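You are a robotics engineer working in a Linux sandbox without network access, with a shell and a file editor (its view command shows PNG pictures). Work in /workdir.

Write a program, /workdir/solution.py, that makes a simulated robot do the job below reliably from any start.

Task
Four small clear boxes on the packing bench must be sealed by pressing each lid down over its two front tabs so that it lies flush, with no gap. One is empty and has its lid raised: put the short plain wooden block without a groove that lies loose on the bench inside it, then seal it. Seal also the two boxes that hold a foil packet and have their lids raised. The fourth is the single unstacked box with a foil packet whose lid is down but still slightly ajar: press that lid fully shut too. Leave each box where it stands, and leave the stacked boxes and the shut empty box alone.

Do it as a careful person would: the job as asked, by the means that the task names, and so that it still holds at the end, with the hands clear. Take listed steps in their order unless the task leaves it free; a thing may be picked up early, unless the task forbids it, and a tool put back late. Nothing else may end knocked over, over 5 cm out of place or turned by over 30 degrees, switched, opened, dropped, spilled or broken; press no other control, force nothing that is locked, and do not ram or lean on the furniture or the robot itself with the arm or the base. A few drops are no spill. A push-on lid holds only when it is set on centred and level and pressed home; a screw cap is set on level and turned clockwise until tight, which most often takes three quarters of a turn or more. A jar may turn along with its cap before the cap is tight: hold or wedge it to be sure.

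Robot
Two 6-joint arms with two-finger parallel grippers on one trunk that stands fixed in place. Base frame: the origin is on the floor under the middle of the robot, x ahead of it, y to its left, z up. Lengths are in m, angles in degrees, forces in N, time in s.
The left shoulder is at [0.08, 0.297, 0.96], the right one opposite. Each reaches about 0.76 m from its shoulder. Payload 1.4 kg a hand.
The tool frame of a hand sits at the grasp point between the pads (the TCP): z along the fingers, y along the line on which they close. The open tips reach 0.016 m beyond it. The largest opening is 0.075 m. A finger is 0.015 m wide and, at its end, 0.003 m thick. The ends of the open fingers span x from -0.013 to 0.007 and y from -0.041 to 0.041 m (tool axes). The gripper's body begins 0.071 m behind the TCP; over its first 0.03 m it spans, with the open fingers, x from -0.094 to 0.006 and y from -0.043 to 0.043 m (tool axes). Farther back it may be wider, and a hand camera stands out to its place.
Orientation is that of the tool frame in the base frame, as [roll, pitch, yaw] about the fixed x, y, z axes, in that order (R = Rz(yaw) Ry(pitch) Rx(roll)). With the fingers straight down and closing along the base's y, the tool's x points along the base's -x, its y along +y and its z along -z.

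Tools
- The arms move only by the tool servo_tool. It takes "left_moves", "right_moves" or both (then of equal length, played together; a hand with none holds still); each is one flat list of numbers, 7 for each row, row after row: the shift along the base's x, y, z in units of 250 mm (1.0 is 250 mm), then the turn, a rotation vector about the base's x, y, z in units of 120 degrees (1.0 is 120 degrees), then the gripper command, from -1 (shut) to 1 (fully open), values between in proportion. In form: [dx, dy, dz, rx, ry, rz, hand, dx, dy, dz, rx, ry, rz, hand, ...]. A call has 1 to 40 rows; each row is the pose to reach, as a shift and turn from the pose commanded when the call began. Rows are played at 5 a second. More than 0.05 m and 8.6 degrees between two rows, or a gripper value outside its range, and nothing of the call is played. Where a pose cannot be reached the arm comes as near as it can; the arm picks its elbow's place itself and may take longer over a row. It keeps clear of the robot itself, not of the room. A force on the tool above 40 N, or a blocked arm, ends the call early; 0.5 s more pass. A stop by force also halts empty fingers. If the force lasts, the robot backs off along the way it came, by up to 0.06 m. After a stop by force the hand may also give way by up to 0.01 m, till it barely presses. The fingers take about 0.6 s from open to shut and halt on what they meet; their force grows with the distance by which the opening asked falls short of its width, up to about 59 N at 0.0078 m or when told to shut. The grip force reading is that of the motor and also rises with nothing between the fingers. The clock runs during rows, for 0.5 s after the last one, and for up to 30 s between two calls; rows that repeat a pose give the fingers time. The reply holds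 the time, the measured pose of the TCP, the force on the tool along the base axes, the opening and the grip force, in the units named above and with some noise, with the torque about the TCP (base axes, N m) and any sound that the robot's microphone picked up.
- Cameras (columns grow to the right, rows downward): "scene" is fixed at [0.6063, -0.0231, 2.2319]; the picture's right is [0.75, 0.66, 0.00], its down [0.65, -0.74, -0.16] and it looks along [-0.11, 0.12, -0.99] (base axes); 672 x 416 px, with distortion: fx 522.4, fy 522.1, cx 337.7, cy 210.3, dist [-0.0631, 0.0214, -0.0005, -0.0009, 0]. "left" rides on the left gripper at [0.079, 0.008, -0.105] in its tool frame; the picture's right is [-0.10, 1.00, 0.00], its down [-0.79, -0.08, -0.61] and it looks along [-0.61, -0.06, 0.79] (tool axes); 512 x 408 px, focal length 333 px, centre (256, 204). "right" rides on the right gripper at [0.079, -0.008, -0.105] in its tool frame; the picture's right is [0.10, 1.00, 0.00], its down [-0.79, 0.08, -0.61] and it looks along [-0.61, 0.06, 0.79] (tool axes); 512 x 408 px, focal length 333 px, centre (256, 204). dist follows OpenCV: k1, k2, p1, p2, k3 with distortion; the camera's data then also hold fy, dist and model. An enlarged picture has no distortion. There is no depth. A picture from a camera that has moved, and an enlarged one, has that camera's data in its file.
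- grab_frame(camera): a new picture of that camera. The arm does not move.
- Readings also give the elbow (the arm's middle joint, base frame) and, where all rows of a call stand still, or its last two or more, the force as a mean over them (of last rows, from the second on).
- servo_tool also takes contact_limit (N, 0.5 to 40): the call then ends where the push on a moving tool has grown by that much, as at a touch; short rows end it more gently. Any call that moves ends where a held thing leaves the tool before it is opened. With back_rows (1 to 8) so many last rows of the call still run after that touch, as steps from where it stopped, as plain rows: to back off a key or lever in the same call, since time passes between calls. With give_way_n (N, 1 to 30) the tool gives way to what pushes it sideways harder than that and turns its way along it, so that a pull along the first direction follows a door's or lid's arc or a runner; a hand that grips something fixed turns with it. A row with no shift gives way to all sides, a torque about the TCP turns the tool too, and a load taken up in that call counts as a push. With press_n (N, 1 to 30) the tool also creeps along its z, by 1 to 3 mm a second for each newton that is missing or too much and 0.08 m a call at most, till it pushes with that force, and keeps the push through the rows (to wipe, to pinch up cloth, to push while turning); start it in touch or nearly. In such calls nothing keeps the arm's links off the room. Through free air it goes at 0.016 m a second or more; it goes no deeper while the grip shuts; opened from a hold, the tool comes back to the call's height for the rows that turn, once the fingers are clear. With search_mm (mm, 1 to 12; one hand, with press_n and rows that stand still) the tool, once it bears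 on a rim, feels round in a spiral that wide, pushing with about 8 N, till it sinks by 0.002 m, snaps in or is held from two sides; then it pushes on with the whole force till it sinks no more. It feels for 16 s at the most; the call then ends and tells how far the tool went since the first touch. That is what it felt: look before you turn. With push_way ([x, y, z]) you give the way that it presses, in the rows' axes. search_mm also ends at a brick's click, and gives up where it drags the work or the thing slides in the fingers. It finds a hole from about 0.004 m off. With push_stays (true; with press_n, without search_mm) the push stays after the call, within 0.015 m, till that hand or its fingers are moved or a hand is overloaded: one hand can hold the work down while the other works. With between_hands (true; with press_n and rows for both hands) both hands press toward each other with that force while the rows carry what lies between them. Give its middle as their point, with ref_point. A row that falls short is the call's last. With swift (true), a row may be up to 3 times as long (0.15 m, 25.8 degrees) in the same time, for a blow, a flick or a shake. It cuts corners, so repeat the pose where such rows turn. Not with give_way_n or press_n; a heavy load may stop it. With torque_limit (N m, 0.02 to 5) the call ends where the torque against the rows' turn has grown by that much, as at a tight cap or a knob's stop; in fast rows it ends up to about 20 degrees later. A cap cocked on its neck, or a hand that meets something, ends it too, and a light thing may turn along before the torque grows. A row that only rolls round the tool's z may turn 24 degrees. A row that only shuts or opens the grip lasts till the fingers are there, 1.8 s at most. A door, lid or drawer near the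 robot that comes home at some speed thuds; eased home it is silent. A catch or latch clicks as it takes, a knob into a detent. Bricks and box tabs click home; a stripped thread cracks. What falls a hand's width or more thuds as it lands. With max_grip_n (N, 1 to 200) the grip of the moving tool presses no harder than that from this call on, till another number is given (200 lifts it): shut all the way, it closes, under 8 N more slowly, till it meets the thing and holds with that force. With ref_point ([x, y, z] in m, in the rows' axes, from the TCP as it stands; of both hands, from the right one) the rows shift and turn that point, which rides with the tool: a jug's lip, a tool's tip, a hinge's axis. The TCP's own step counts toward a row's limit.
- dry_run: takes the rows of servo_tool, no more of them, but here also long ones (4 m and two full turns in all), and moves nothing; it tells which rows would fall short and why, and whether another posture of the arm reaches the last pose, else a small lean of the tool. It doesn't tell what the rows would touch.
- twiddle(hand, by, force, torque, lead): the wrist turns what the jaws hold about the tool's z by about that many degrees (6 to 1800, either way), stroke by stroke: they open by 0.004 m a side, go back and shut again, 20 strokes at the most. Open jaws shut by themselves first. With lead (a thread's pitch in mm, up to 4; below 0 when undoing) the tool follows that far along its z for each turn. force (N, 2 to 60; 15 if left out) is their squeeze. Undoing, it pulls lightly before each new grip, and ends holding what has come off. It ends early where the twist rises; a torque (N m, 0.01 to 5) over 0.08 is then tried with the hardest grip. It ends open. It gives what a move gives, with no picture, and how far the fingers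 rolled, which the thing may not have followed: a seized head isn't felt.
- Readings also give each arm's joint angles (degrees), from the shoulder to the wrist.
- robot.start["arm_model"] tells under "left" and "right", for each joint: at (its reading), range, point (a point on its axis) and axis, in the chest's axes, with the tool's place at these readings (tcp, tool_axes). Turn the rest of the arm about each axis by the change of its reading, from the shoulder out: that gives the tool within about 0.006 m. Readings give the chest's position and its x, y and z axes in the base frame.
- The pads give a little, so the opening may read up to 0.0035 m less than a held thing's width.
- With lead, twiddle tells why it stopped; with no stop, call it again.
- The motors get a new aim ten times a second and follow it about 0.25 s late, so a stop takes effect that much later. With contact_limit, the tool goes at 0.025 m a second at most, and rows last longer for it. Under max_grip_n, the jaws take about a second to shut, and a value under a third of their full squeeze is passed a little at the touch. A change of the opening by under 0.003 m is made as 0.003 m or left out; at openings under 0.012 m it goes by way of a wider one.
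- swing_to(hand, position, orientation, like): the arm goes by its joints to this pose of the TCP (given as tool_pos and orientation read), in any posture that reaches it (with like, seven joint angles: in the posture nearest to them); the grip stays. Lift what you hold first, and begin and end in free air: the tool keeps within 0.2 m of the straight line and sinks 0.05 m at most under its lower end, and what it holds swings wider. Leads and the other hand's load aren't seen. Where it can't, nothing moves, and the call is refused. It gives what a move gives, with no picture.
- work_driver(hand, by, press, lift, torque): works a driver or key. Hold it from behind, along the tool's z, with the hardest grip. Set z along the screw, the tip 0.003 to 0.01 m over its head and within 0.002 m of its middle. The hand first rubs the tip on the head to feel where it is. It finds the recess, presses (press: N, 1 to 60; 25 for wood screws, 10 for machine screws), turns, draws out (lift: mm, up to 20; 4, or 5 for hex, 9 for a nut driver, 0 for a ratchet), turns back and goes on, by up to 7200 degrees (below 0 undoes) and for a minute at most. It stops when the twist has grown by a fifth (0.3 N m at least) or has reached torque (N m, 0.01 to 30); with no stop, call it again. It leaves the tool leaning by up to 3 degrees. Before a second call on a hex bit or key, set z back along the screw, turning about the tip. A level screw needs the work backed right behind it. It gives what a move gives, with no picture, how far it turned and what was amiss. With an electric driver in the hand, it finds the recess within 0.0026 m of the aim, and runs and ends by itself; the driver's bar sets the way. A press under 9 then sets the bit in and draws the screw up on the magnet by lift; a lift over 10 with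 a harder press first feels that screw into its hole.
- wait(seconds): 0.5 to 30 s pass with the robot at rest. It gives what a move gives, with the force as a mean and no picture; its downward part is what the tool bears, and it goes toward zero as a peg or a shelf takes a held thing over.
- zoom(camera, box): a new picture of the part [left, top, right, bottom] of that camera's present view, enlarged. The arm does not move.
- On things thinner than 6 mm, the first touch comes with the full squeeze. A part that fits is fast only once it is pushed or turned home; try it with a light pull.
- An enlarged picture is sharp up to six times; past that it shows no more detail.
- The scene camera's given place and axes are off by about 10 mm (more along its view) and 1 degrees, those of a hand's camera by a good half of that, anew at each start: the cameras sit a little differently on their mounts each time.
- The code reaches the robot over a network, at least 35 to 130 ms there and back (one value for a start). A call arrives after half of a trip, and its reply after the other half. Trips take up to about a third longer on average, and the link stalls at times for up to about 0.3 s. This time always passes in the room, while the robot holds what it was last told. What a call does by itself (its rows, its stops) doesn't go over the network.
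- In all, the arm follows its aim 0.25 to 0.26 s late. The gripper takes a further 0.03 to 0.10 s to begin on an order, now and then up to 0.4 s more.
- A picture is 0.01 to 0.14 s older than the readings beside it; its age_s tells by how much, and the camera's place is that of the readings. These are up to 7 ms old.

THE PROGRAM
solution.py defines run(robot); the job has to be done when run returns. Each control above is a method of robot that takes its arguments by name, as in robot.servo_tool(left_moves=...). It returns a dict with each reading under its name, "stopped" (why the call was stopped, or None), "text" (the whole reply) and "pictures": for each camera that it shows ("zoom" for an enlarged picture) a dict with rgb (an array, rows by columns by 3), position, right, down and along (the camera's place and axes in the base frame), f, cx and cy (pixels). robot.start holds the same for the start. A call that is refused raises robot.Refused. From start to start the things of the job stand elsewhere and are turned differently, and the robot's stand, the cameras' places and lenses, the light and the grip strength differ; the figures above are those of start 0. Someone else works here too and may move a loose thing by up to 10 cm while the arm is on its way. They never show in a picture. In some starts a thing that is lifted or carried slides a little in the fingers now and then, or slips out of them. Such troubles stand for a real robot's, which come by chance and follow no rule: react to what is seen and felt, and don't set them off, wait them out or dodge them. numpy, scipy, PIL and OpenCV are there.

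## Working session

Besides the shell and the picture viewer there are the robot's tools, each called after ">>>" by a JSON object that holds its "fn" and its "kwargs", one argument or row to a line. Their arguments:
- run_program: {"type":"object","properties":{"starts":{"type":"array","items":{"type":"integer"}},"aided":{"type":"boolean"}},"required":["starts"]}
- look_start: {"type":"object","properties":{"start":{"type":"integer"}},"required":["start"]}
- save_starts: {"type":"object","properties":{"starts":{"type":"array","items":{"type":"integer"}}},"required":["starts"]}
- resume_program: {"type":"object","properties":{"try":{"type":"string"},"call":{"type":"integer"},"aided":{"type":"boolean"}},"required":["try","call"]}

Start 0 reads:
t: 0.0
left_tool_pos: [0.2957, 0.2626, 1.0015]
left_orientation: [179.8, 0.2, 180.0]
left_force: [0.2, -1.0, 0.3]
left_ft_torque: [0.04, 0.01, -0.01]
left_width: 0.0751
left_grip_force: 0.1
left_joint angles: [7.8, 2.2, 0.0, 97.5, 80.2, 90.2, 7.8]
left_elbow: [0.0902, 0.2961, 1.2239]
right_tool_pos: [0.2968, -0.4089, 1.0004]
right_orientation: [-179.5, 0.0, 179.9]
right_force: [-0.9, 0.3, -0.2]
right_ft_torque: [-0.04, 0.0, -0.02]
right_width: 0.0751
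right_grip_force: 0.1
right_joint angles: [-20.9, 6.3, 0.0, 93.2, 80.3, 90.4, -20.8]
right_elbow: [0.106, -0.3181, 1.2221]
chest position: [-0.0, -0.0001, 0.96]
chest axes: [[1.0, -0.0004, 0.0], [0.0004, 1.0, 0.0], [0.0, 0.0, 1.0]]
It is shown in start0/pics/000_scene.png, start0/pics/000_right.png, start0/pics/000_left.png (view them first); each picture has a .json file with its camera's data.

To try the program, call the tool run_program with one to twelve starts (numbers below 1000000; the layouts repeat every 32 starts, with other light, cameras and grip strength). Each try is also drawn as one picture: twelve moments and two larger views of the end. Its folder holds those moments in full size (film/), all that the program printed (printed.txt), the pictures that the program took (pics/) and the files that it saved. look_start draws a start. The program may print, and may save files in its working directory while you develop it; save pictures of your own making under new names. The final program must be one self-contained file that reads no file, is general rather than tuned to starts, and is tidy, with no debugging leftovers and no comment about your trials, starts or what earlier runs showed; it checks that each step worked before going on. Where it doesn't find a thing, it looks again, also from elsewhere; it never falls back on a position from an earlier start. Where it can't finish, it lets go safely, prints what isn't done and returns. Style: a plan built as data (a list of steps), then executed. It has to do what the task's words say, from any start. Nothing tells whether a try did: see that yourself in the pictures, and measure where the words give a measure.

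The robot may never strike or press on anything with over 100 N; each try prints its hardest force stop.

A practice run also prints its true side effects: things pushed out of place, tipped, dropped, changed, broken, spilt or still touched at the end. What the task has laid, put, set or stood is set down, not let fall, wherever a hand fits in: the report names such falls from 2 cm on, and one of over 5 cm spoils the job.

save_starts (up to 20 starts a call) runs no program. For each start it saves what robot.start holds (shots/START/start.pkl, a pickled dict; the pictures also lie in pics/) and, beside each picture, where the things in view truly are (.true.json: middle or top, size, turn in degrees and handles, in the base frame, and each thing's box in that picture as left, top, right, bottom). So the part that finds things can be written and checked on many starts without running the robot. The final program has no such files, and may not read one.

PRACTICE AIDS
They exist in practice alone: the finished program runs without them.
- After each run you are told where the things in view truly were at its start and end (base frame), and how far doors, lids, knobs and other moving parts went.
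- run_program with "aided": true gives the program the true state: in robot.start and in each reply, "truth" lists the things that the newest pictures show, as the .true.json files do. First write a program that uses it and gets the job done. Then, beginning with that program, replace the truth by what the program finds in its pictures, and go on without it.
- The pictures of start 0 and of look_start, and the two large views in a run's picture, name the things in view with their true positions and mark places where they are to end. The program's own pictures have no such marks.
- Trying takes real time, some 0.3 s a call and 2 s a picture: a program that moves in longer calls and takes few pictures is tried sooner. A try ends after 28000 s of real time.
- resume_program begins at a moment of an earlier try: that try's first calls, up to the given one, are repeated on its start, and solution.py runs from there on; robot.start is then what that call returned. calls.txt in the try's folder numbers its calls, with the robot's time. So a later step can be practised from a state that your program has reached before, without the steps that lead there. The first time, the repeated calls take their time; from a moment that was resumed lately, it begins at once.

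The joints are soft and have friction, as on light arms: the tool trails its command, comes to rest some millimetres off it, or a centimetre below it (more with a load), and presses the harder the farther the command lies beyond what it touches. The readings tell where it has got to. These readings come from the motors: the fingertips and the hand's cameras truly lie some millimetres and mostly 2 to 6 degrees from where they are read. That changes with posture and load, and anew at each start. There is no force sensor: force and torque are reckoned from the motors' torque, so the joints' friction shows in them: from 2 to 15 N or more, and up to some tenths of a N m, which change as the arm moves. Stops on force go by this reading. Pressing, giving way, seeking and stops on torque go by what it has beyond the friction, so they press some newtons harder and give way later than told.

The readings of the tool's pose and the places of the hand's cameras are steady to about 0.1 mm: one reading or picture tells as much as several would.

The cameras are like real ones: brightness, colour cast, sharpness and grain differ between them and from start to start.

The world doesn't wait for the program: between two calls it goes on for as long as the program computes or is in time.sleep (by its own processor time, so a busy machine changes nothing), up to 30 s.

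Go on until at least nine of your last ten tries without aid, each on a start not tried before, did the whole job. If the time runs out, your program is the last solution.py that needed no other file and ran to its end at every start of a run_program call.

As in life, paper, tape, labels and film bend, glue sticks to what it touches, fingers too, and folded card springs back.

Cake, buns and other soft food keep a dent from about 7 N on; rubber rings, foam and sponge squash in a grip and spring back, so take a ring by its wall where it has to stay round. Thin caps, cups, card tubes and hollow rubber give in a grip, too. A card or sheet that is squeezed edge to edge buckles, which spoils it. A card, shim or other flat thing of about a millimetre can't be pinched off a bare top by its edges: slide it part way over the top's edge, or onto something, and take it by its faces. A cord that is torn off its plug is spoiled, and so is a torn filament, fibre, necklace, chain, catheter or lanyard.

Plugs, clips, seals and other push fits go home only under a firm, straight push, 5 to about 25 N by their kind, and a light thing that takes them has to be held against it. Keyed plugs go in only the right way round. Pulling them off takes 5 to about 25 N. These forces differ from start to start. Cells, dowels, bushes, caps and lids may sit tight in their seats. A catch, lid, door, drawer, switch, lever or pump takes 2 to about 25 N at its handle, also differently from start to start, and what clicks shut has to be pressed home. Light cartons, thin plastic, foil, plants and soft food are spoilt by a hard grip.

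```bash
cd /workdir; ls -laR . | head -50; cat start0/pics/*.json; nproc; free -g; python3 -c "import cv2, scipy, numpy; print(cv2.__version__, scipy.__version__, numpy.__version__)"; pip list 2>/dev/null
```

```text
.:
total 16
drwxr-xr-x  4 agent agent 4096 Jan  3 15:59 .
drwxr-xr-x 22 root  root  4096 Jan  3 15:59 ..
drwxr-xr-x  2 agent agent 4096 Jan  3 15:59 pics
drwxr-xr-x  3 agent agent 4096 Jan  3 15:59 start0

./pics:
total 8
drwxr-xr-x 2 agent agent 4096 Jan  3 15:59 .
drwxr-xr-x 4 agent agent 4096 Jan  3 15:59 ..

./start0:
total 12
drwxr-xr-x 3 agent agent 4096 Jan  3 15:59 .
drwxr-xr-x 4 agent agent 4096 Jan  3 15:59 ..
drwxr-xr-x 2 agent agent 4096 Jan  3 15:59 pics

./start0/pics:
total 1160
drwxr-xr-x 2 agent agent   4096 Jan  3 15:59 .
drwxr-xr-x 3 agent agent   4096 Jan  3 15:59 ..
-rw-r--r-- 1 agent agent    199 Jan  1  1970 000_left.json
-rw-r--r-- 1 agent agent 381722 Jan  1  1970 000_left.png
-rw-r--r-- 1 agent agent    200 Jan  1  1970 000_right.json
-rw-r--r-- 1 agent agent 287686 Jan  1  1970 000_right.png
-rw-r--r-- 1 agent agent    278 Jan  1  1970 000_scene.json
-rw-r--r-- 1 agent agent 490767 Jan  1  1970 000_scene.png
{"position": [0.2166, 0.2703, 1.1051], "right": [0.0973, 0.9952, 0.0034], "down": [0.7852, -0.0788, 0.6142], "along": [0.6115, -0.0571, -0.7891], "f": 332.7, "cx": 256.0, "cy": 204.0, "age_s": 0.044}{"position": [0.2164, -0.4158, 1.1058], "right": [-0.0955, 0.9954, -0.0085], "down": [0.7874, 0.0808, 0.6111], "along": [0.6089, 0.0517, -0.7916], "f": 332.7, "cx": 256.0, "cy": 204.0, "age_s": 0.031}{"position": [0.6063, -0.0231, 2.2319], "right": [0.7533, 0.6577, 0.0], "down": [0.6491, -0.7434, -0.1615], "along": [-0.1062, 0.1217, -0.9869], "f": 522.4, "cx": 337.7, "cy": 210.3, "fy": 522.1, "dist": [-0.0631, 0.0214, -0.0005, -0.0009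, 0], "model": "radial", "age_s": 0.032}2
               total        used        free      shared  buff/cache   available
Mem:               3           0           3           0           0           3
Swap:              0           0           0
4.12.0 1.16.1 2.3.5
```

View /workdir/start0/pics/000_scene.png

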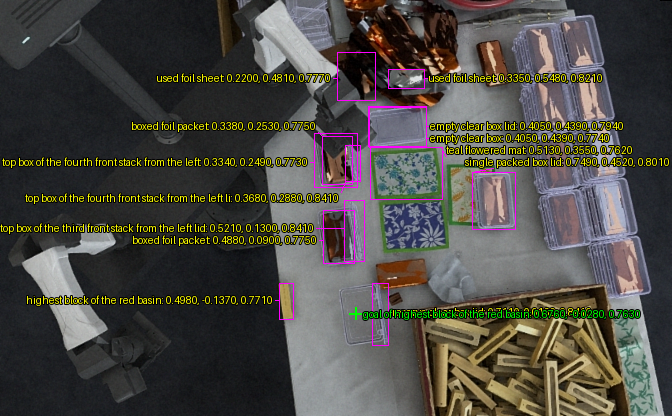

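View /workdir/start0/pics/000_right.png

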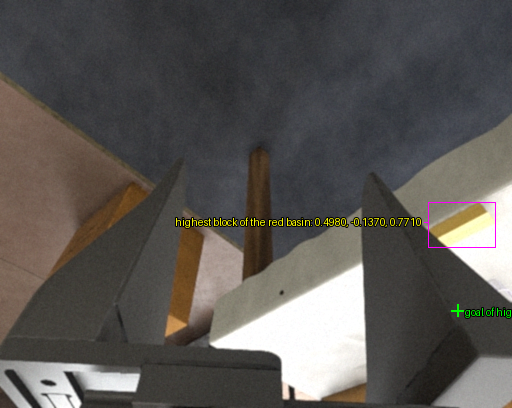

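View /workdir/start0/pics/000_left.png

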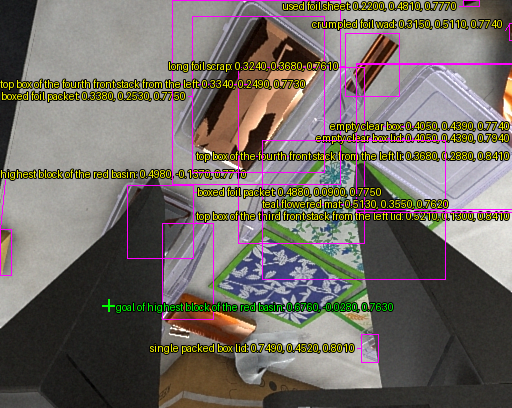

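>>> {"fn": "save_starts", "kwargs": {
  "starts": [0,1,2,3,4,5,6,7,8,9,10,11,12,13,14,15,16,17,18,19]
}}

```text
shots/0: start.pkl, pics/000_scene.true.json, pics/000_right.true.json, pics/000_left.true.json
shots/1: start.pkl, pics/000_scene.true.json, pics/000_right.true.json, pics/000_left.true.json
shots/2: start.pkl, pics/000_scene.true.json, pics/000_right.true.json, pics/000_left.true.json
shots/3: start.pkl, pics/000_scene.true.json, pics/000_right.true.json, pics/000_left.true.json
shots/4: start.pkl, pics/000_scene.true.json, pics/000_right.true.json, pics/000_left.true.json
shots/5: start.pkl, pics/000_scene.true.json, pics/000_right.true.json, pics/000_left.true.json
shots/6: start.pkl, pics/000_scene.true.json, pics/000_right.true.json, pics/000_left.true.json
shots/7: start.pkl, pics/000_scene.true.json, pics/000_right.true.json, pics/000_left.true.json
shots/8: start.pkl, pics/000_scene.true.json, pics/000_right.true.json, pics/000_left.true.json
shots/9: start.pkl, pics/000_scene.true.json, pics/000_right.true.json, pics/000_left.true.json
shots/10: start.pkl, pics/000_scene.true.json, pics/000_right.true.json, pics/000_left.true.json
shots/11: start.pkl, pics/000_scene.true.json, pics/000_right.true.json, pics/000_left.true.json
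shots/12: start.pkl, pics/000_scene.true.json, pics/000_right.true.json, pics/000_left.true.json
shots/13: start.pkl, pics/000_scene.true.json, pics/000_right.true.json, pics/000_left.true.json
shots/14: start.pkl, pics/000_scene.true.json, pics/000_right.true.json, pics/000_left.true.json
shots/15: start.pkl, pics/000_scene.true.json, pics/000_right.true.json, pics/000_left.true.json
shots/16: start.pkl, pics/000_scene.true.json, pics/000_right.true.json, pics/000_left.true.json
shots/17: start.pkl, pics/000_scene.true.json, pics/000_right.true.json, pics/000_left.true.json
shots/18: start.pkl, pics/000_scene.true.json, pics/000_right.true.json, pics/000_left.true.json
shots/19: start.pkl, pics/000_scene.true.json, pics/000_right.true.json, pics/000_left.true.json
```

>>> {"fn": "save_starts", "kwargs": {
  "starts": [20,21,22,23,24,25,26,27,28,29,30,31]
}}

```text
shots/20: start.pkl, pics/000_scene.true.json, pics/000_right.true.json, pics/000_left.true.json
shots/21: start.pkl, pics/000_scene.true.json, pics/000_right.true.json, pics/000_left.true.json
shots/22: start.pkl, pics/000_scene.true.json, pics/000_right.true.json, pics/000_left.true.json
shots/23: start.pkl, pics/000_scene.true.json, pics/000_right.true.json, pics/000_left.true.json
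shots/24: start.pkl, pics/000_scene.true.json, pics/000_right.true.json, pics/000_left.true.json
shots/25: start.pkl, pics/000_scene.true.json, pics/000_right.true.json, pics/000_left.true.json
shots/26: start.pkl, pics/000_scene.true.json, pics/000_right.true.json, pics/000_left.true.json
shots/27: start.pkl, pics/000_scene.true.json, pics/000_right.true.json, pics/000_left.true.json
shots/28: start.pkl, pics/000_scene.true.json, pics/000_right.true.json, pics/000_left.true.json
shots/29: start.pkl, pics/000_scene.true.json, pics/000_right.true.json, pics/000_left.true.json
shots/30: start.pkl, pics/000_scene.true.json, pics/000_right.true.json, pics/000_left.true.json
shots/31: start.pkl, pics/000_scene.true.json, pics/000_right.true.json, pics/000_left.true.json
```

```bash
cd /workdir; ls shots shots/0 shots/0/pics; cat shots/0/pics/000_scene.true.json; python3 -c "
import pickle
d=pickle.load(open('shots/0/start.pkl','rb'))
for k,v in d.items():
    if k=='pictures':
        for c,p in v.items(): print(c,{a:(b.shape if a=='rgb' else b) for a,b in p.items()})
    else: print(k,v)
"
```

```text
shots:
0
1
10
11
12
13
14
15
16
17
18
19
2
20
21
22
23
24
25
26
27
28
29
3
30
31
4
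5
6
7
8
9

shots/0:
pics
start.pkl

shots/0/pics:
000_left.json
000_left.png
000_left.true.json
000_right.json
000_right.png
000_right.true.json
000_scene.json
000_scene.png
000_scene.true.json
{"time_s": 0.0, "things": [{"name": "highest block of the red basin", "centre": [0.498, -0.137, 0.771], "size": [0.095, 0.025, 0.022], "yaw": -40.0, "tilt": 0, "foot_top_z": [0.76, 0.782], "box": [279, 283, 293, 319]}, {"name": "reserve clear box", "top": [0.676, -0.028, 0.763], "size": [0.139, 0.088], "yaw": -41.0}, {"name": "reserve clear box lid", "centre": [0.711, 0.013, 0.841], "handles": [[0.707, 0.008, 0.891]], "moves": "turns", "axis": [-0.76, 0.65, 0.0], "pivot": [0.71, 0.011, 0.787], "now": 85.0, "shut_open": [0.0, 175.0], "box": [372, 283, 388, 345]}, {"name": "top box of the fourth front stack from the left li", "centre": [0.368, 0.288, 0.841], "handles": [[0.36, 0.28, 0.89]], "moves": "turns", "axis": [-0.76, 0.65, 0.0], "pivot": [0.369, 0.29, 0.787], "now": 80.0, "shut_open": [0.0, 175.0], "box": [345, 145, 360, 181]}, {"name": "top box of the third front stack from the left lid", "centre": [0.521, 0.13, 0.841], "handles": [[0.514, 0.121, 0.89]], "moves": "turns", "axis": [-0.76, 0.65, 0.0], "pivot": [0.523, 0.132, 0.787], "now": 80.0, "shut_open": [0.0, 175.0], "box": [344, 200, 364, 261]}, {"name": "single packed box lid", "centre": [0.749, 0.452, 0.801], "handles": [[0.712, 0.416, 0.802]], "moves": "turns", "axis": [-0.7, 0.71, 0.0], "pivot": [0.786, 0.488, 0.79], "now": 3.8, "shut_open": [0.0, 175.0], "box": [472, 172, 515, 229]}, {"name": "boxed foil packet", "centre": [0.338, 0.253, 0.775], "size": [0.136, 0.074, 0.023], "yaw": -41.0, "tilt": 0, "foot_top_z": [0.764, 0.787], "box": [322, 136, 352, 184]}, {"name": "top box of the fourth front stack from the left",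 "centre": [0.334, 0.249, 0.773], "size": [0.151, 0.104, 0.027], "yaw": -41.0, "tilt": 0, "foot_top_z": [0.76, 0.787], "box": [314, 133, 357, 187]}, {"name": "long foil scrap", "centre": [0.324, 0.368, 0.761], "corners": [[0.353, 0.361, 0.76], [0.309, 0.394, 0.76], [0.295, 0.376, 0.76], [0.34, 0.343, 0.76]], "top_z": 0.762, "own_corners": [[0.295, 0.376, 0.76], [0.34, 0.343, 0.76], [0.353, 0.361, 0.76], [0.309, 0.394, 0.76]], "lies_open": 1.0}, {"name": "empty clear box lid", "centre": [0.405, 0.439, 0.794], "handles": [[0.368, 0.472, 0.791]], "moves": "turns", "axis": [0.66, 0.75, 0.0], "pivot": [0.445, 0.403, 0.787], "now": 0.0, "shut_open": [0.0, 175.0], "box": [368, 106, 426, 146]}, {"name": "empty clear box", "centre": [0.405, 0.439, 0.774], "size": [0.151, 0.104, 0.027], "yaw": -132.0, "tilt": 0, "foot_top_z": [0.76, 0.787], "box": [369, 107, 426, 147]}, {"name": "used foil sheet", "centre": [0.22, 0.481, 0.777], "corners": [[0.288, 0.485, 0.785], [0.198, 0.56, 0.79], [0.145, 0.472, 0.771], [0.248, 0.406, 0.763]], "top_z": 0.791, "own_corners": [[0.145, 0.472, 0.771], [0.248, 0.406, 0.763], [0.288, 0.485, 0.785], [0.198, 0.56, 0.79]], "lies_open": 1.0, "box": [337, 52, 375, 100]}, {"name": "teal flowered mat", "centre": [0.513, 0.355, 0.762], "corners": [[0.528, 0.471, 0.762], [0.396, 0.335, 0.762], [0.496, 0.238, 0.762], [0.628, 0.375, 0.762]], "top_z": 0.762, "own_corners": [[0.396, 0.335, 0.762], [0.496, 0.238, 0.762], [0.628, 0.375, 0.762], [0.528, 0.471, 0.762]], "lies_open": 1.0, "box": [370, 147, 442, 199]}, {"name": "crumpled foil wad", "centre": [0.315, 0.511, 0.774], "size": [0.08, 0.051, 0.028], "yaw": 14.0, "tilt": 0, "foot_top_z": [0.76, 0.788]}, {"name": "used foil sheet", "centre": [0.335, 0.548, 0.821], "corners": [[0.364, 0.599, 0.83], [0.291, 0.546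, 0.822], [0.311, 0.505, 0.824], [0.371, 0.543, 0.828]], "top_z": 0.834, "own_corners": [[0.311, 0.505, 0.824], [0.371, 0.543, 0.828], [0.364, 0.599, 0.83], [0.291, 0.546, 0.822]], "lies_open": 1.0, "box": [388, 69, 424, 88]}, {"name": "boxed foil packet", "centre": [0.488, 0.09, 0.775], "size": [0.136, 0.074, 0.023], "yaw": -41.0, "tilt": 0, "foot_top_z": [0.764, 0.787], "box": [323, 210, 354, 263]}]}stopped None
text t: 0.0
left_tool_pos: [0.2957, 0.2626, 1.0015]
left_orientation: [179.8, 0.2, 180.0]
left_force: [0.2, -1.0, 0.3]
left_ft_torque: [0.04, 0.01, -0.01]
left_width: 0.0751
left_grip_force: 0.1
left_joint angles: [7.8, 2.2, 0.0, 97.5, 80.2, 90.2, 7.8]
left_elbow: [0.0902, 0.2961, 1.2239]
right_tool_pos: [0.2968, -0.4089, 1.0004]
right_orientation: [-179.5, 0.0, 179.9]
right_force: [-0.9, 0.3, -0.2]
right_ft_torque: [-0.04, 0.0, -0.02]
right_width: 0.0751
right_grip_force: 0.1
right_joint angles: [-20.9, 6.3, 0.0, 93.2, 80.3, 90.4, -20.8]
right_elbow: [0.106, -0.3181, 1.2221]
chest position: [-0.0, -0.0001, 0.96]
chest axes: [[1.0, -0.0004, 0.0], [0.0004, 1.0, 0.0], [0.0, 0.0, 1.0]]
t 0.0
left_tool_pos [0.2957, 0.2626, 1.0015]
left_orientation [179.8, 0.2, 180.0]
left_force [0.2, -1.0, 0.3]
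left_ft_torque [0.04, 0.01, -0.01]
left_width 0.0751
left_grip_force 0.1
left_joint angles [7.8, 2.2, 0.0, 97.5, 80.2, 90.2, 7.8]
left_elbow [0.0902, 0.2961, 1.2239]
right_tool_pos [0.2968, -0.4089, 1.0004]
right_orientation [-179.5, 0.0, 179.9]
right_force [-0.9, 0.3, -0.2]
right_ft_torque [-0.04, 0.0, -0.02]
right_width 0.0751
right_grip_force 0.1
right_joint angles [-20.9, 6.3, 0.0, 93.2, 80.3, 90.4, -20.8]
right_elbow [0.106, -0.3181, 1.2221]
chest position [-0.0, -0.0001, 0.96]
chest axes [[1.0, -0.0004, 0.0], [0.0004, 1.0, 0.0], [0.0, 0.0, 1.0]]
scene {'position': array([ 0.6063, -0.0231,  2.2319]), 'right': array([0.7533, 0.6577, 0.    ]), 'down': array([ 0.6491, -0.7434, -0.1615]), 'along': array([-0.1062,  0.1217, -0.9869]), 'f': 522.4, 'cx': 337.7, 'cy': 210.3, 'fy': 522.1, 'dist': array([-0.0631,  0.0214, -0.0005, -0.0009,  0.    ]), 'model': 'radial', 'age_s': 0.032, 'rgb': (416, 672, 3)}
right {'position': array([ 0.2164, -0.4158,  1.1058]), 'right': array([-0.0955,  0.9954, -0.0085]), 'down': array([0.7874, 0.0808, 0.6111]), 'along': array([ 0.6089,  0.0517, -0.7916]), 'f': 332.7, 'cx': 256.0, 'cy': 204.0, 'age_s': 0.031, 'rgb': (408, 512, 3)}
left {'position': array([0.2166, 0.2703, 1.1051]), 'right': array([0.0973, 0.9952, 0.0034]), 'down': array([ 0.7852, -0.0788,  0.6142]), 'along': array([ 0.6115, -0.0571, -0.7891]), 'f': 332.7, 'cx': 256.0, 'cy': 204.0, 'age_s': 0.044, 'rgb': (408, 512, 3)}
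arm_model {'left': {'at': [7.76, 2.16, 0.0, 97.45, 80.24, 90.22, 7.78], 'range': [[-148.0, 173.0], [-88.0, 118.0], [0.0, 0.0], [2.0, 175.0], [-88.0, 88.0], [2.0, 178.0], [-118.0, 118.0]], 'point': [[0.06, 0.3, -0.0409], [0.0798, 0.2973, 0.0], [0.0798, 0.2973, 0.0], [0.0897, 0.2959, 0.2638], [0.3389, 0.262, 0.2821], [0.3783, 0.2566, 0.2082], [0.3392, 0.2621, 0.1728]], 'axis': [[0.0, 0.0, -1.0], [0.135, 0.9908, 0.0], [0.0, 0.0, 0.0], [0.135, 0.9908, 0.0], [0.135, 0.9908, 0.0], [0.9908, -0.135, 0.0027], [-0.0032, -0.0034, 1.0]], 'slides': [False, False, False, False, False, False, False], 'tcp': [0.2957, 0.2625, 0.0416], 'tool_axes': [[-1.0, -0.0003, -0.0032], [-0.0003, 1.0, 0.0034], [0.0032, 0.0034, -1.0]]}, 'right': {'at': [-20.93, 6.34, 0.0, 93.23, 80.28, 90.44, -20.84], 'range': [[-148.0, 173.0], [-88.0, 118.0], [0.0, 0.0], [2.0, 175.0], [-88.0, 88.0], [2.0, 178.0], [-118.0, 118.0]], 'point': [[0.06, -0.3, -0.0409], [0.0787, -0.3071, 0.0], [0.0787, -0.3071, 0.0], [0.1059, -0.3175, 0.2624], [0.3409, -0.4074, 0.2808], [0.3779, -0.4216, 0.2069], [0.341, -0.4078, 0.1715]], 'axis': [[0.0, 0.0, 1.0], [0.3572, 0.934, 0.0], [0.0, 0.0, 0.0], [0.3572, 0.934, 0.0], [0.3572, 0.934, 0.0], [-0.934, 0.3572, -0.0027], [-0.0003, -0.0082, -1.0]], 'slides': [False, False, False, False, False, False, False], 'tcp': [0.297, -0.4088, 0.0405], 'tool_axes': [[-1.0, 0.0016, 0.0002], [0.0016, 1.0, -0.0082], [-0.0003, -0.0082, -1.0]]}}
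```

```bash
cd /workdir; cat > tab.py <<'E'
import json,sys
for s in range(32):
    d=json.load(open(f'shots/{s}/pics/000_scene.true.json'))
    print('---',s)
    for t in d['things']:
        n=t['name']
        if 'foil s' in n or 'mat' in n or 'wad' in n or 'packet' in n: continue
        if 'pivot' in t: print('   ',n[:42].ljust(42),'piv',t['pivot'],'ax',t['axis'][:2],'now',t['now'])
        elif 'block' in n or 'reserve' in n: print('   ',n[:42].ljust(42),t.get('centre',t.get('top')),t.get('size'),t.get('yaw'))
E
python3 tab.py | head -120
python3 - <<'E'
from PIL import Image
for k in range(4):
    W=Image.new('RGB',(672*2,416*4))
    for i in range(8):
        W.paste(Image.open(f'/workdir/shots/{k*8+i}/pics/000_scene.png'),((i%2)*672,(i//2)*416))
    W.save(f'/workdir/pics/m{k}.png')
E
```

```text
--- 0
    highest block of the red basin             [0.498, -0.137, 0.771] [0.095, 0.025, 0.022] -40.0
    reserve clear box                          [0.676, -0.028, 0.763] [0.139, 0.088] -41.0
    reserve clear box lid                      piv [0.71, 0.011, 0.787] ax [-0.76, 0.65] now 85.0
    top box of the fourth front stack from the piv [0.369, 0.29, 0.787] ax [-0.76, 0.65] now 80.0
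    top box of the third front stack from the  piv [0.523, 0.132, 0.787] ax [-0.76, 0.65] now 80.0
    single packed box lid                      piv [0.786, 0.488, 0.79] ax [-0.7, 0.71] now 3.8
    empty clear box lid                        piv [0.445, 0.403, 0.787] ax [0.66, 0.75] now 0.0
--- 1
    highest block of the red basin             [0.424, 0.029, 0.771] [0.095, 0.025, 0.022] 83.0
    reserve clear box                          [0.605, 0.059, 0.763] [0.139, 0.088] -46.0
    reserve clear box lid                      piv [0.642, 0.096, 0.787] ax [-0.7, 0.72] now 85.0
    top box of the fourth front stack from the piv [0.371, 0.442, 0.787] ax [-0.63, 0.77] now 80.0
    top box of the third front stack from the  piv [0.495, 0.259, 0.787] ax [-0.63, 0.77] now 80.0
    single packed box lid                      piv [0.816, 0.565, 0.79] ax [-0.56, 0.83] now 3.8
    empty clear box lid                        piv [0.466, 0.54, 0.787] ax [0.78, 0.62] now 0.0
    reserve clear box                          [0.603, 0.058, 0.773] [0.151, 0.104, 0.027] -46.0
--- 2
    highest block of the red basin             [0.569, -0.209, 0.771] [0.095, 0.025, 0.022] 89.0
    reserve clear box                          [0.661, -0.09, 0.763] [0.139, 0.088] -49.0
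    reserve clear box lid                      piv [0.7, -0.056, 0.787] ax [-0.66, 0.76] now 85.0
    top box of the fourth front stack from the piv [0.404, 0.27, 0.787] ax [-0.66, 0.76] now 80.0
    top box of the third front stack from the  piv [0.533, 0.091, 0.787] ax [-0.66, 0.76] now 80.0
    single packed box lid                      piv [0.846, 0.405, 0.79] ax [-0.59, 0.81] now 3.8
    empty clear box lid                        piv [0.496, 0.371, 0.787] ax [0.77, 0.64] now 0.0
--- 3
    highest block of the red basin             [0.25, -0.011, 0.771] [0.095, 0.025, 0.022] 52.0
    reserve clear box                          [0.408, -0.107, 0.763] [0.139, 0.088] -92.0
    reserve clear box lid                      piv [0.46, -0.108, 0.787] ax [0.03, 1.0] now 85.0
    top box of the fourth front stack from the piv [0.461, 0.34, 0.787] ax [0.0, 1.0] now 80.0
    top box of the third front stack from the  piv [0.44, 0.12, 0.787] ax [0.0, 1.0] now 80.0
    single packed box lid                      piv [0.882, 0.151, 0.79] ax [0.09, 1.0] now 3.8
    reserve clear box                          [0.406, -0.107, 0.773] [0.151, 0.104, 0.027] -92.0
--- 4
    highest block of the red basin             [0.433, -0.137, 0.771] [0.095, 0.025, 0.022] -166.0
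    reserve clear box                          [0.596, -0.099, 0.763] [0.139, 0.088] -52.0
    reserve clear box lid                      piv [0.637, -0.067, 0.787] ax [-0.62, 0.78] now 85.0
    top box of the fourth front stack from the piv [0.356, 0.272, 0.787] ax [-0.62, 0.78] now 80.0
    top box of the third front stack from the  piv [0.477, 0.087, 0.787] ax [-0.62, 0.78] now 80.0
    single packed box lid                      piv [0.803, 0.387, 0.79] ax [-0.55, 0.84] now 3.8
    empty clear box lid                        piv [0.452, 0.368, 0.787] ax [0.8, 0.61] now 0.0
--- 5
    highest block of the red basin             [0.228, -0.192, 0.771] [0.095, 0.025, 0.022] 71.0
    reserve clear box                          [0.369, -0.181, 0.763] [0.139, 0.088] -90.0
    reserve clear box lid                      piv [0.421, -0.181, 0.787] ax [0.01, 1.0] now 85.0
    top box of the fourth front stack from the piv [0.414, 0.259, 0.787] ax [0.01, 1.0] now 80.0
    top box of the third front stack from the  piv [0.393, 0.039, 0.787] ax [0.01, 1.0] now 80.0
    single packed box lid                      piv [0.835, 0.069, 0.79] ax [0.09, 1.0] now 3.8
    reserve clear box                          [0.367, -0.181, 0.773] [0.151, 0.104, 0.027] -90.0
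    half-round grooved block                   [0.58, -0.253, 0.9] [0.135, 0.029, 0.018] 156.0
    grooved block                              [0.593, -0.224, 0.869] [0.135, 0.026, 0.018] -3.0
    grooved block                              [0.535, -0.342, 0.883] [0.12, 0.026, 0.018] -96.0
--- 6
    highest block of the red basin             [0.231, -0.183, 0.771] [0.095, 0.025, 0.022] 112.0
    reserve clear box                          [0.369, -0.195, 0.763] [0.139, 0.088] -93.0
    reserve clear box lid                      piv [0.421, -0.198, 0.787] ax [0.05, 1.0] now 85.0
    top box of the fourth front stack from the piv [0.434, 0.242, 0.787] ax [0.05, 1.0] now 80.0
    top box of the third front stack from the  piv [0.402, 0.023, 0.787] ax [0.05, 1.0] now 80.0
    single packed box lid                      piv [0.845, 0.033, 0.79] ax [0.14, 0.99] now 3.8
    reserve clear box                          [0.367, -0.195, 0.773] [0.151, 0.104, 0.027] -93.0
    half-round grooved block                   [0.577, -0.277, 0.9] [0.135, 0.029, 0.018] 154.0
    grooved block                              [0.591, -0.249, 0.869] [0.135, 0.026, 0.018] -5.0
--- 7
    highest block of the red basin             [0.22, -0.099, 0.771] [0.095, 0.025, 0.022] -118.0
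    reserve clear box                          [0.375, -0.25, 0.763] [0.139, 0.088] -89.0
    reserve clear box lid                      piv [0.427, -0.249, 0.787] ax [-0.02, 1.0] now 85.0
    top box of the fourth front stack from the piv [0.409, 0.191, 0.787] ax [-0.02, 1.0] now 80.0
    top box of the third front stack from the  piv [0.393, -0.029, 0.787] ax [-0.02, 1.0] now 80.0
    single packed box lid                      piv [0.835, 0.011, 0.79] ax [0.07, 1.0] now 3.8
    reserve clear box                          [0.373, -0.25, 0.773] [0.151, 0.104, 0.027] -89.0
    empty clear box lid                        piv [0.544, 0.209, 0.787] ax [1.0, 0.0] now 0.0
--- 8
    highest block of the red basin             [0.482, -0.131, 0.771] [0.095, 0.025, 0.022] -38.0
    reserve clear box                          [0.656, -0.101, 0.763] [0.139, 0.088] -50.0
    reserve clear box lid                      piv [0.695, -0.068, 0.787] ax [-0.65, 0.76] now 85.0
    top box of the fourth front stack from the piv [0.403, 0.262, 0.787] ax [-0.65, 0.76] now 80.0
    top box of the third front stack from the  piv [0.53, 0.081, 0.787] ax [-0.65, 0.76] now 80.0
    single packed box lid                      piv [0.846, 0.391, 0.79] ax [-0.58, 0.82] now 3.8
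    empty clear box lid                        piv [0.496, 0.361, 0.787] ax [0.77, 0.63] now 0.0
--- 9
    highest block of the red basin             [0.247, -0.077, 0.771] [0.095, 0.025, 0.022] 79.0
    reserve clear box                          [0.334, -0.221, 0.763] [0.139, 0.088] -142.0
    reserve clear box lid                      piv [0.366, -0.262, 0.787] ax [0.79, 0.62] now 85.0
    top box of the fourth front stack from the piv [0.705, 0.019, 0.787] ax [0.79, 0.62] now 80.0
    top box of the third front stack from the  piv [0.52, -0.102, 0.787] ax [0.79, 0.62] now 80.0
    single packed box lid                      piv [0.819, -0.429, 0.79] ax [0.84, 0.55] now 3.8
    reserve clear box                          [0.333, -0.219, 0.773] [0.151, 0.104, 0.027] -142.0
    half-round grooved block                   [0.309, -0.458, 0.9] [0.15, 0.029, 0.018] -153.0
    grooved block                              [0.311, -0.451, 0.883] [0.12, 0.026, 0.018] -147.0
    half-round grooved block                   [0.41, -0.431, 0.9] [0.135, 0.029, 0.018] 105.0
    half-round grooved block                   [0.385, -0.447, 0.882] [0.12, 0.029, 0.018] 94.0
    grooved block                              [0.44, -0.423, 0.869] [0.135, 0.026, 0.018] -54.0
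    grooved block                              [0.437, -0.444, 0.895] [0.135, 0.026, 0.018] -75.0
--- 10
    highest block of the red basin             [0.474, -0.178, 0.771] [0.095, 0.025, 0.022] -79.0
    reserve clear box                          [0.617, -0.094, 0.763] [0.139, 0.088] -49.0
    reserve clear box lid                      piv [0.656, -0.06, 0.787] ax [-0.65, 0.76] now 85.0
    top box of the fourth front stack from the piv [0.361, 0.267, 0.787] ax [-0.65, 0.76] now 80.0
    top box of the third front stack from the  piv [0.489, 0.087, 0.787] ax [-0.65, 0.76] now 80.0
    single packed box lid                      piv [0.803, 0.401, 0.79] ax [-0.59, 0.81] now 3.8
    empty clear box lid                        piv [0.452, 0.367, 0.787] ax [0.77, 0.64] now 0.0
--- 11
    highest block of the red basin             [0.52, -0.271, 0.771] [0.095, 0.025, 0.022] -46.0
    reserve clear box                          [0.617, -0.118, 0.763] [0.139, 0.088] -51.0
    reserve clear box lid                      piv [0.657, -0.085, 0.787] ax [-0.63, 0.78] now 85.0
    top box of the fourth front stack from the piv [0.372, 0.25, 0.787] ax [-0.63, 0.78] now 80.0
    top box of the third front stack from the  piv [0.495, 0.067, 0.787] ax [-0.63, 0.78] now 80.0
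    single packed box lid                      piv [0.817, 0.371, 0.79] ax [-0.56, 0.83] now 3.8
    empty clear box lid                        piv [0.467, 0.348, 0.787] ax [0.79, 0.62] now 0.0
--- 12
    highest block of the red basin             [0.241, -0.189, 0.771] [0.095, 0.025, 0.022] -137.0
    reserve clear box                          [0.406, -0.118, 0.763] [0.139, 0.088] -87.0
    reserve clear box lid                      piv [0.458, -0.115, 0.787] ax [-0.06, 1.0] now 85.0
    top box of the fourth front stack from the piv [0.421, 0.324, 0.787] ax [-0.06, 1.0] now 80.0
    top box of the third front stack from the  piv [0.415, 0.103, 0.787] ax [-0.06, 1.0] now 80.0
    single packed box lid                      piv [0.854, 0.162, 0.79] ax [0.03, 1.0] now 3.8
    reserve clear box                          [0.404, -0.118, 0.773] [0.151, 0.104, 0.027] -87.0
    half-round grooved block                   [0.622, -0.176, 0.9] [0.135, 0.029, 0.018] 160.0
--- 13
    highest block of the red basin             [0.553, -0.282, 0.771] [0.095, 0.025, 0.022] -100.0Traceback (most recent call last):
  File "/workdir/tab.py", line 8, in <module>
    if 'pivot' in t: print('   ',n[:42].ljust(42),'piv',t['pivot'],'ax',t['axis'][:2],'now',t['now'])
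                     ~~~~~^^^^^^^^^^^^^^^^^^^^^^^^^^^^^^^^^^^^^^^^^^^^^^^^^^^^^^^^^^^^^^^^^^^^^^^^^^^
BrokenPipeError: [Errno 32] Broken pipe
```

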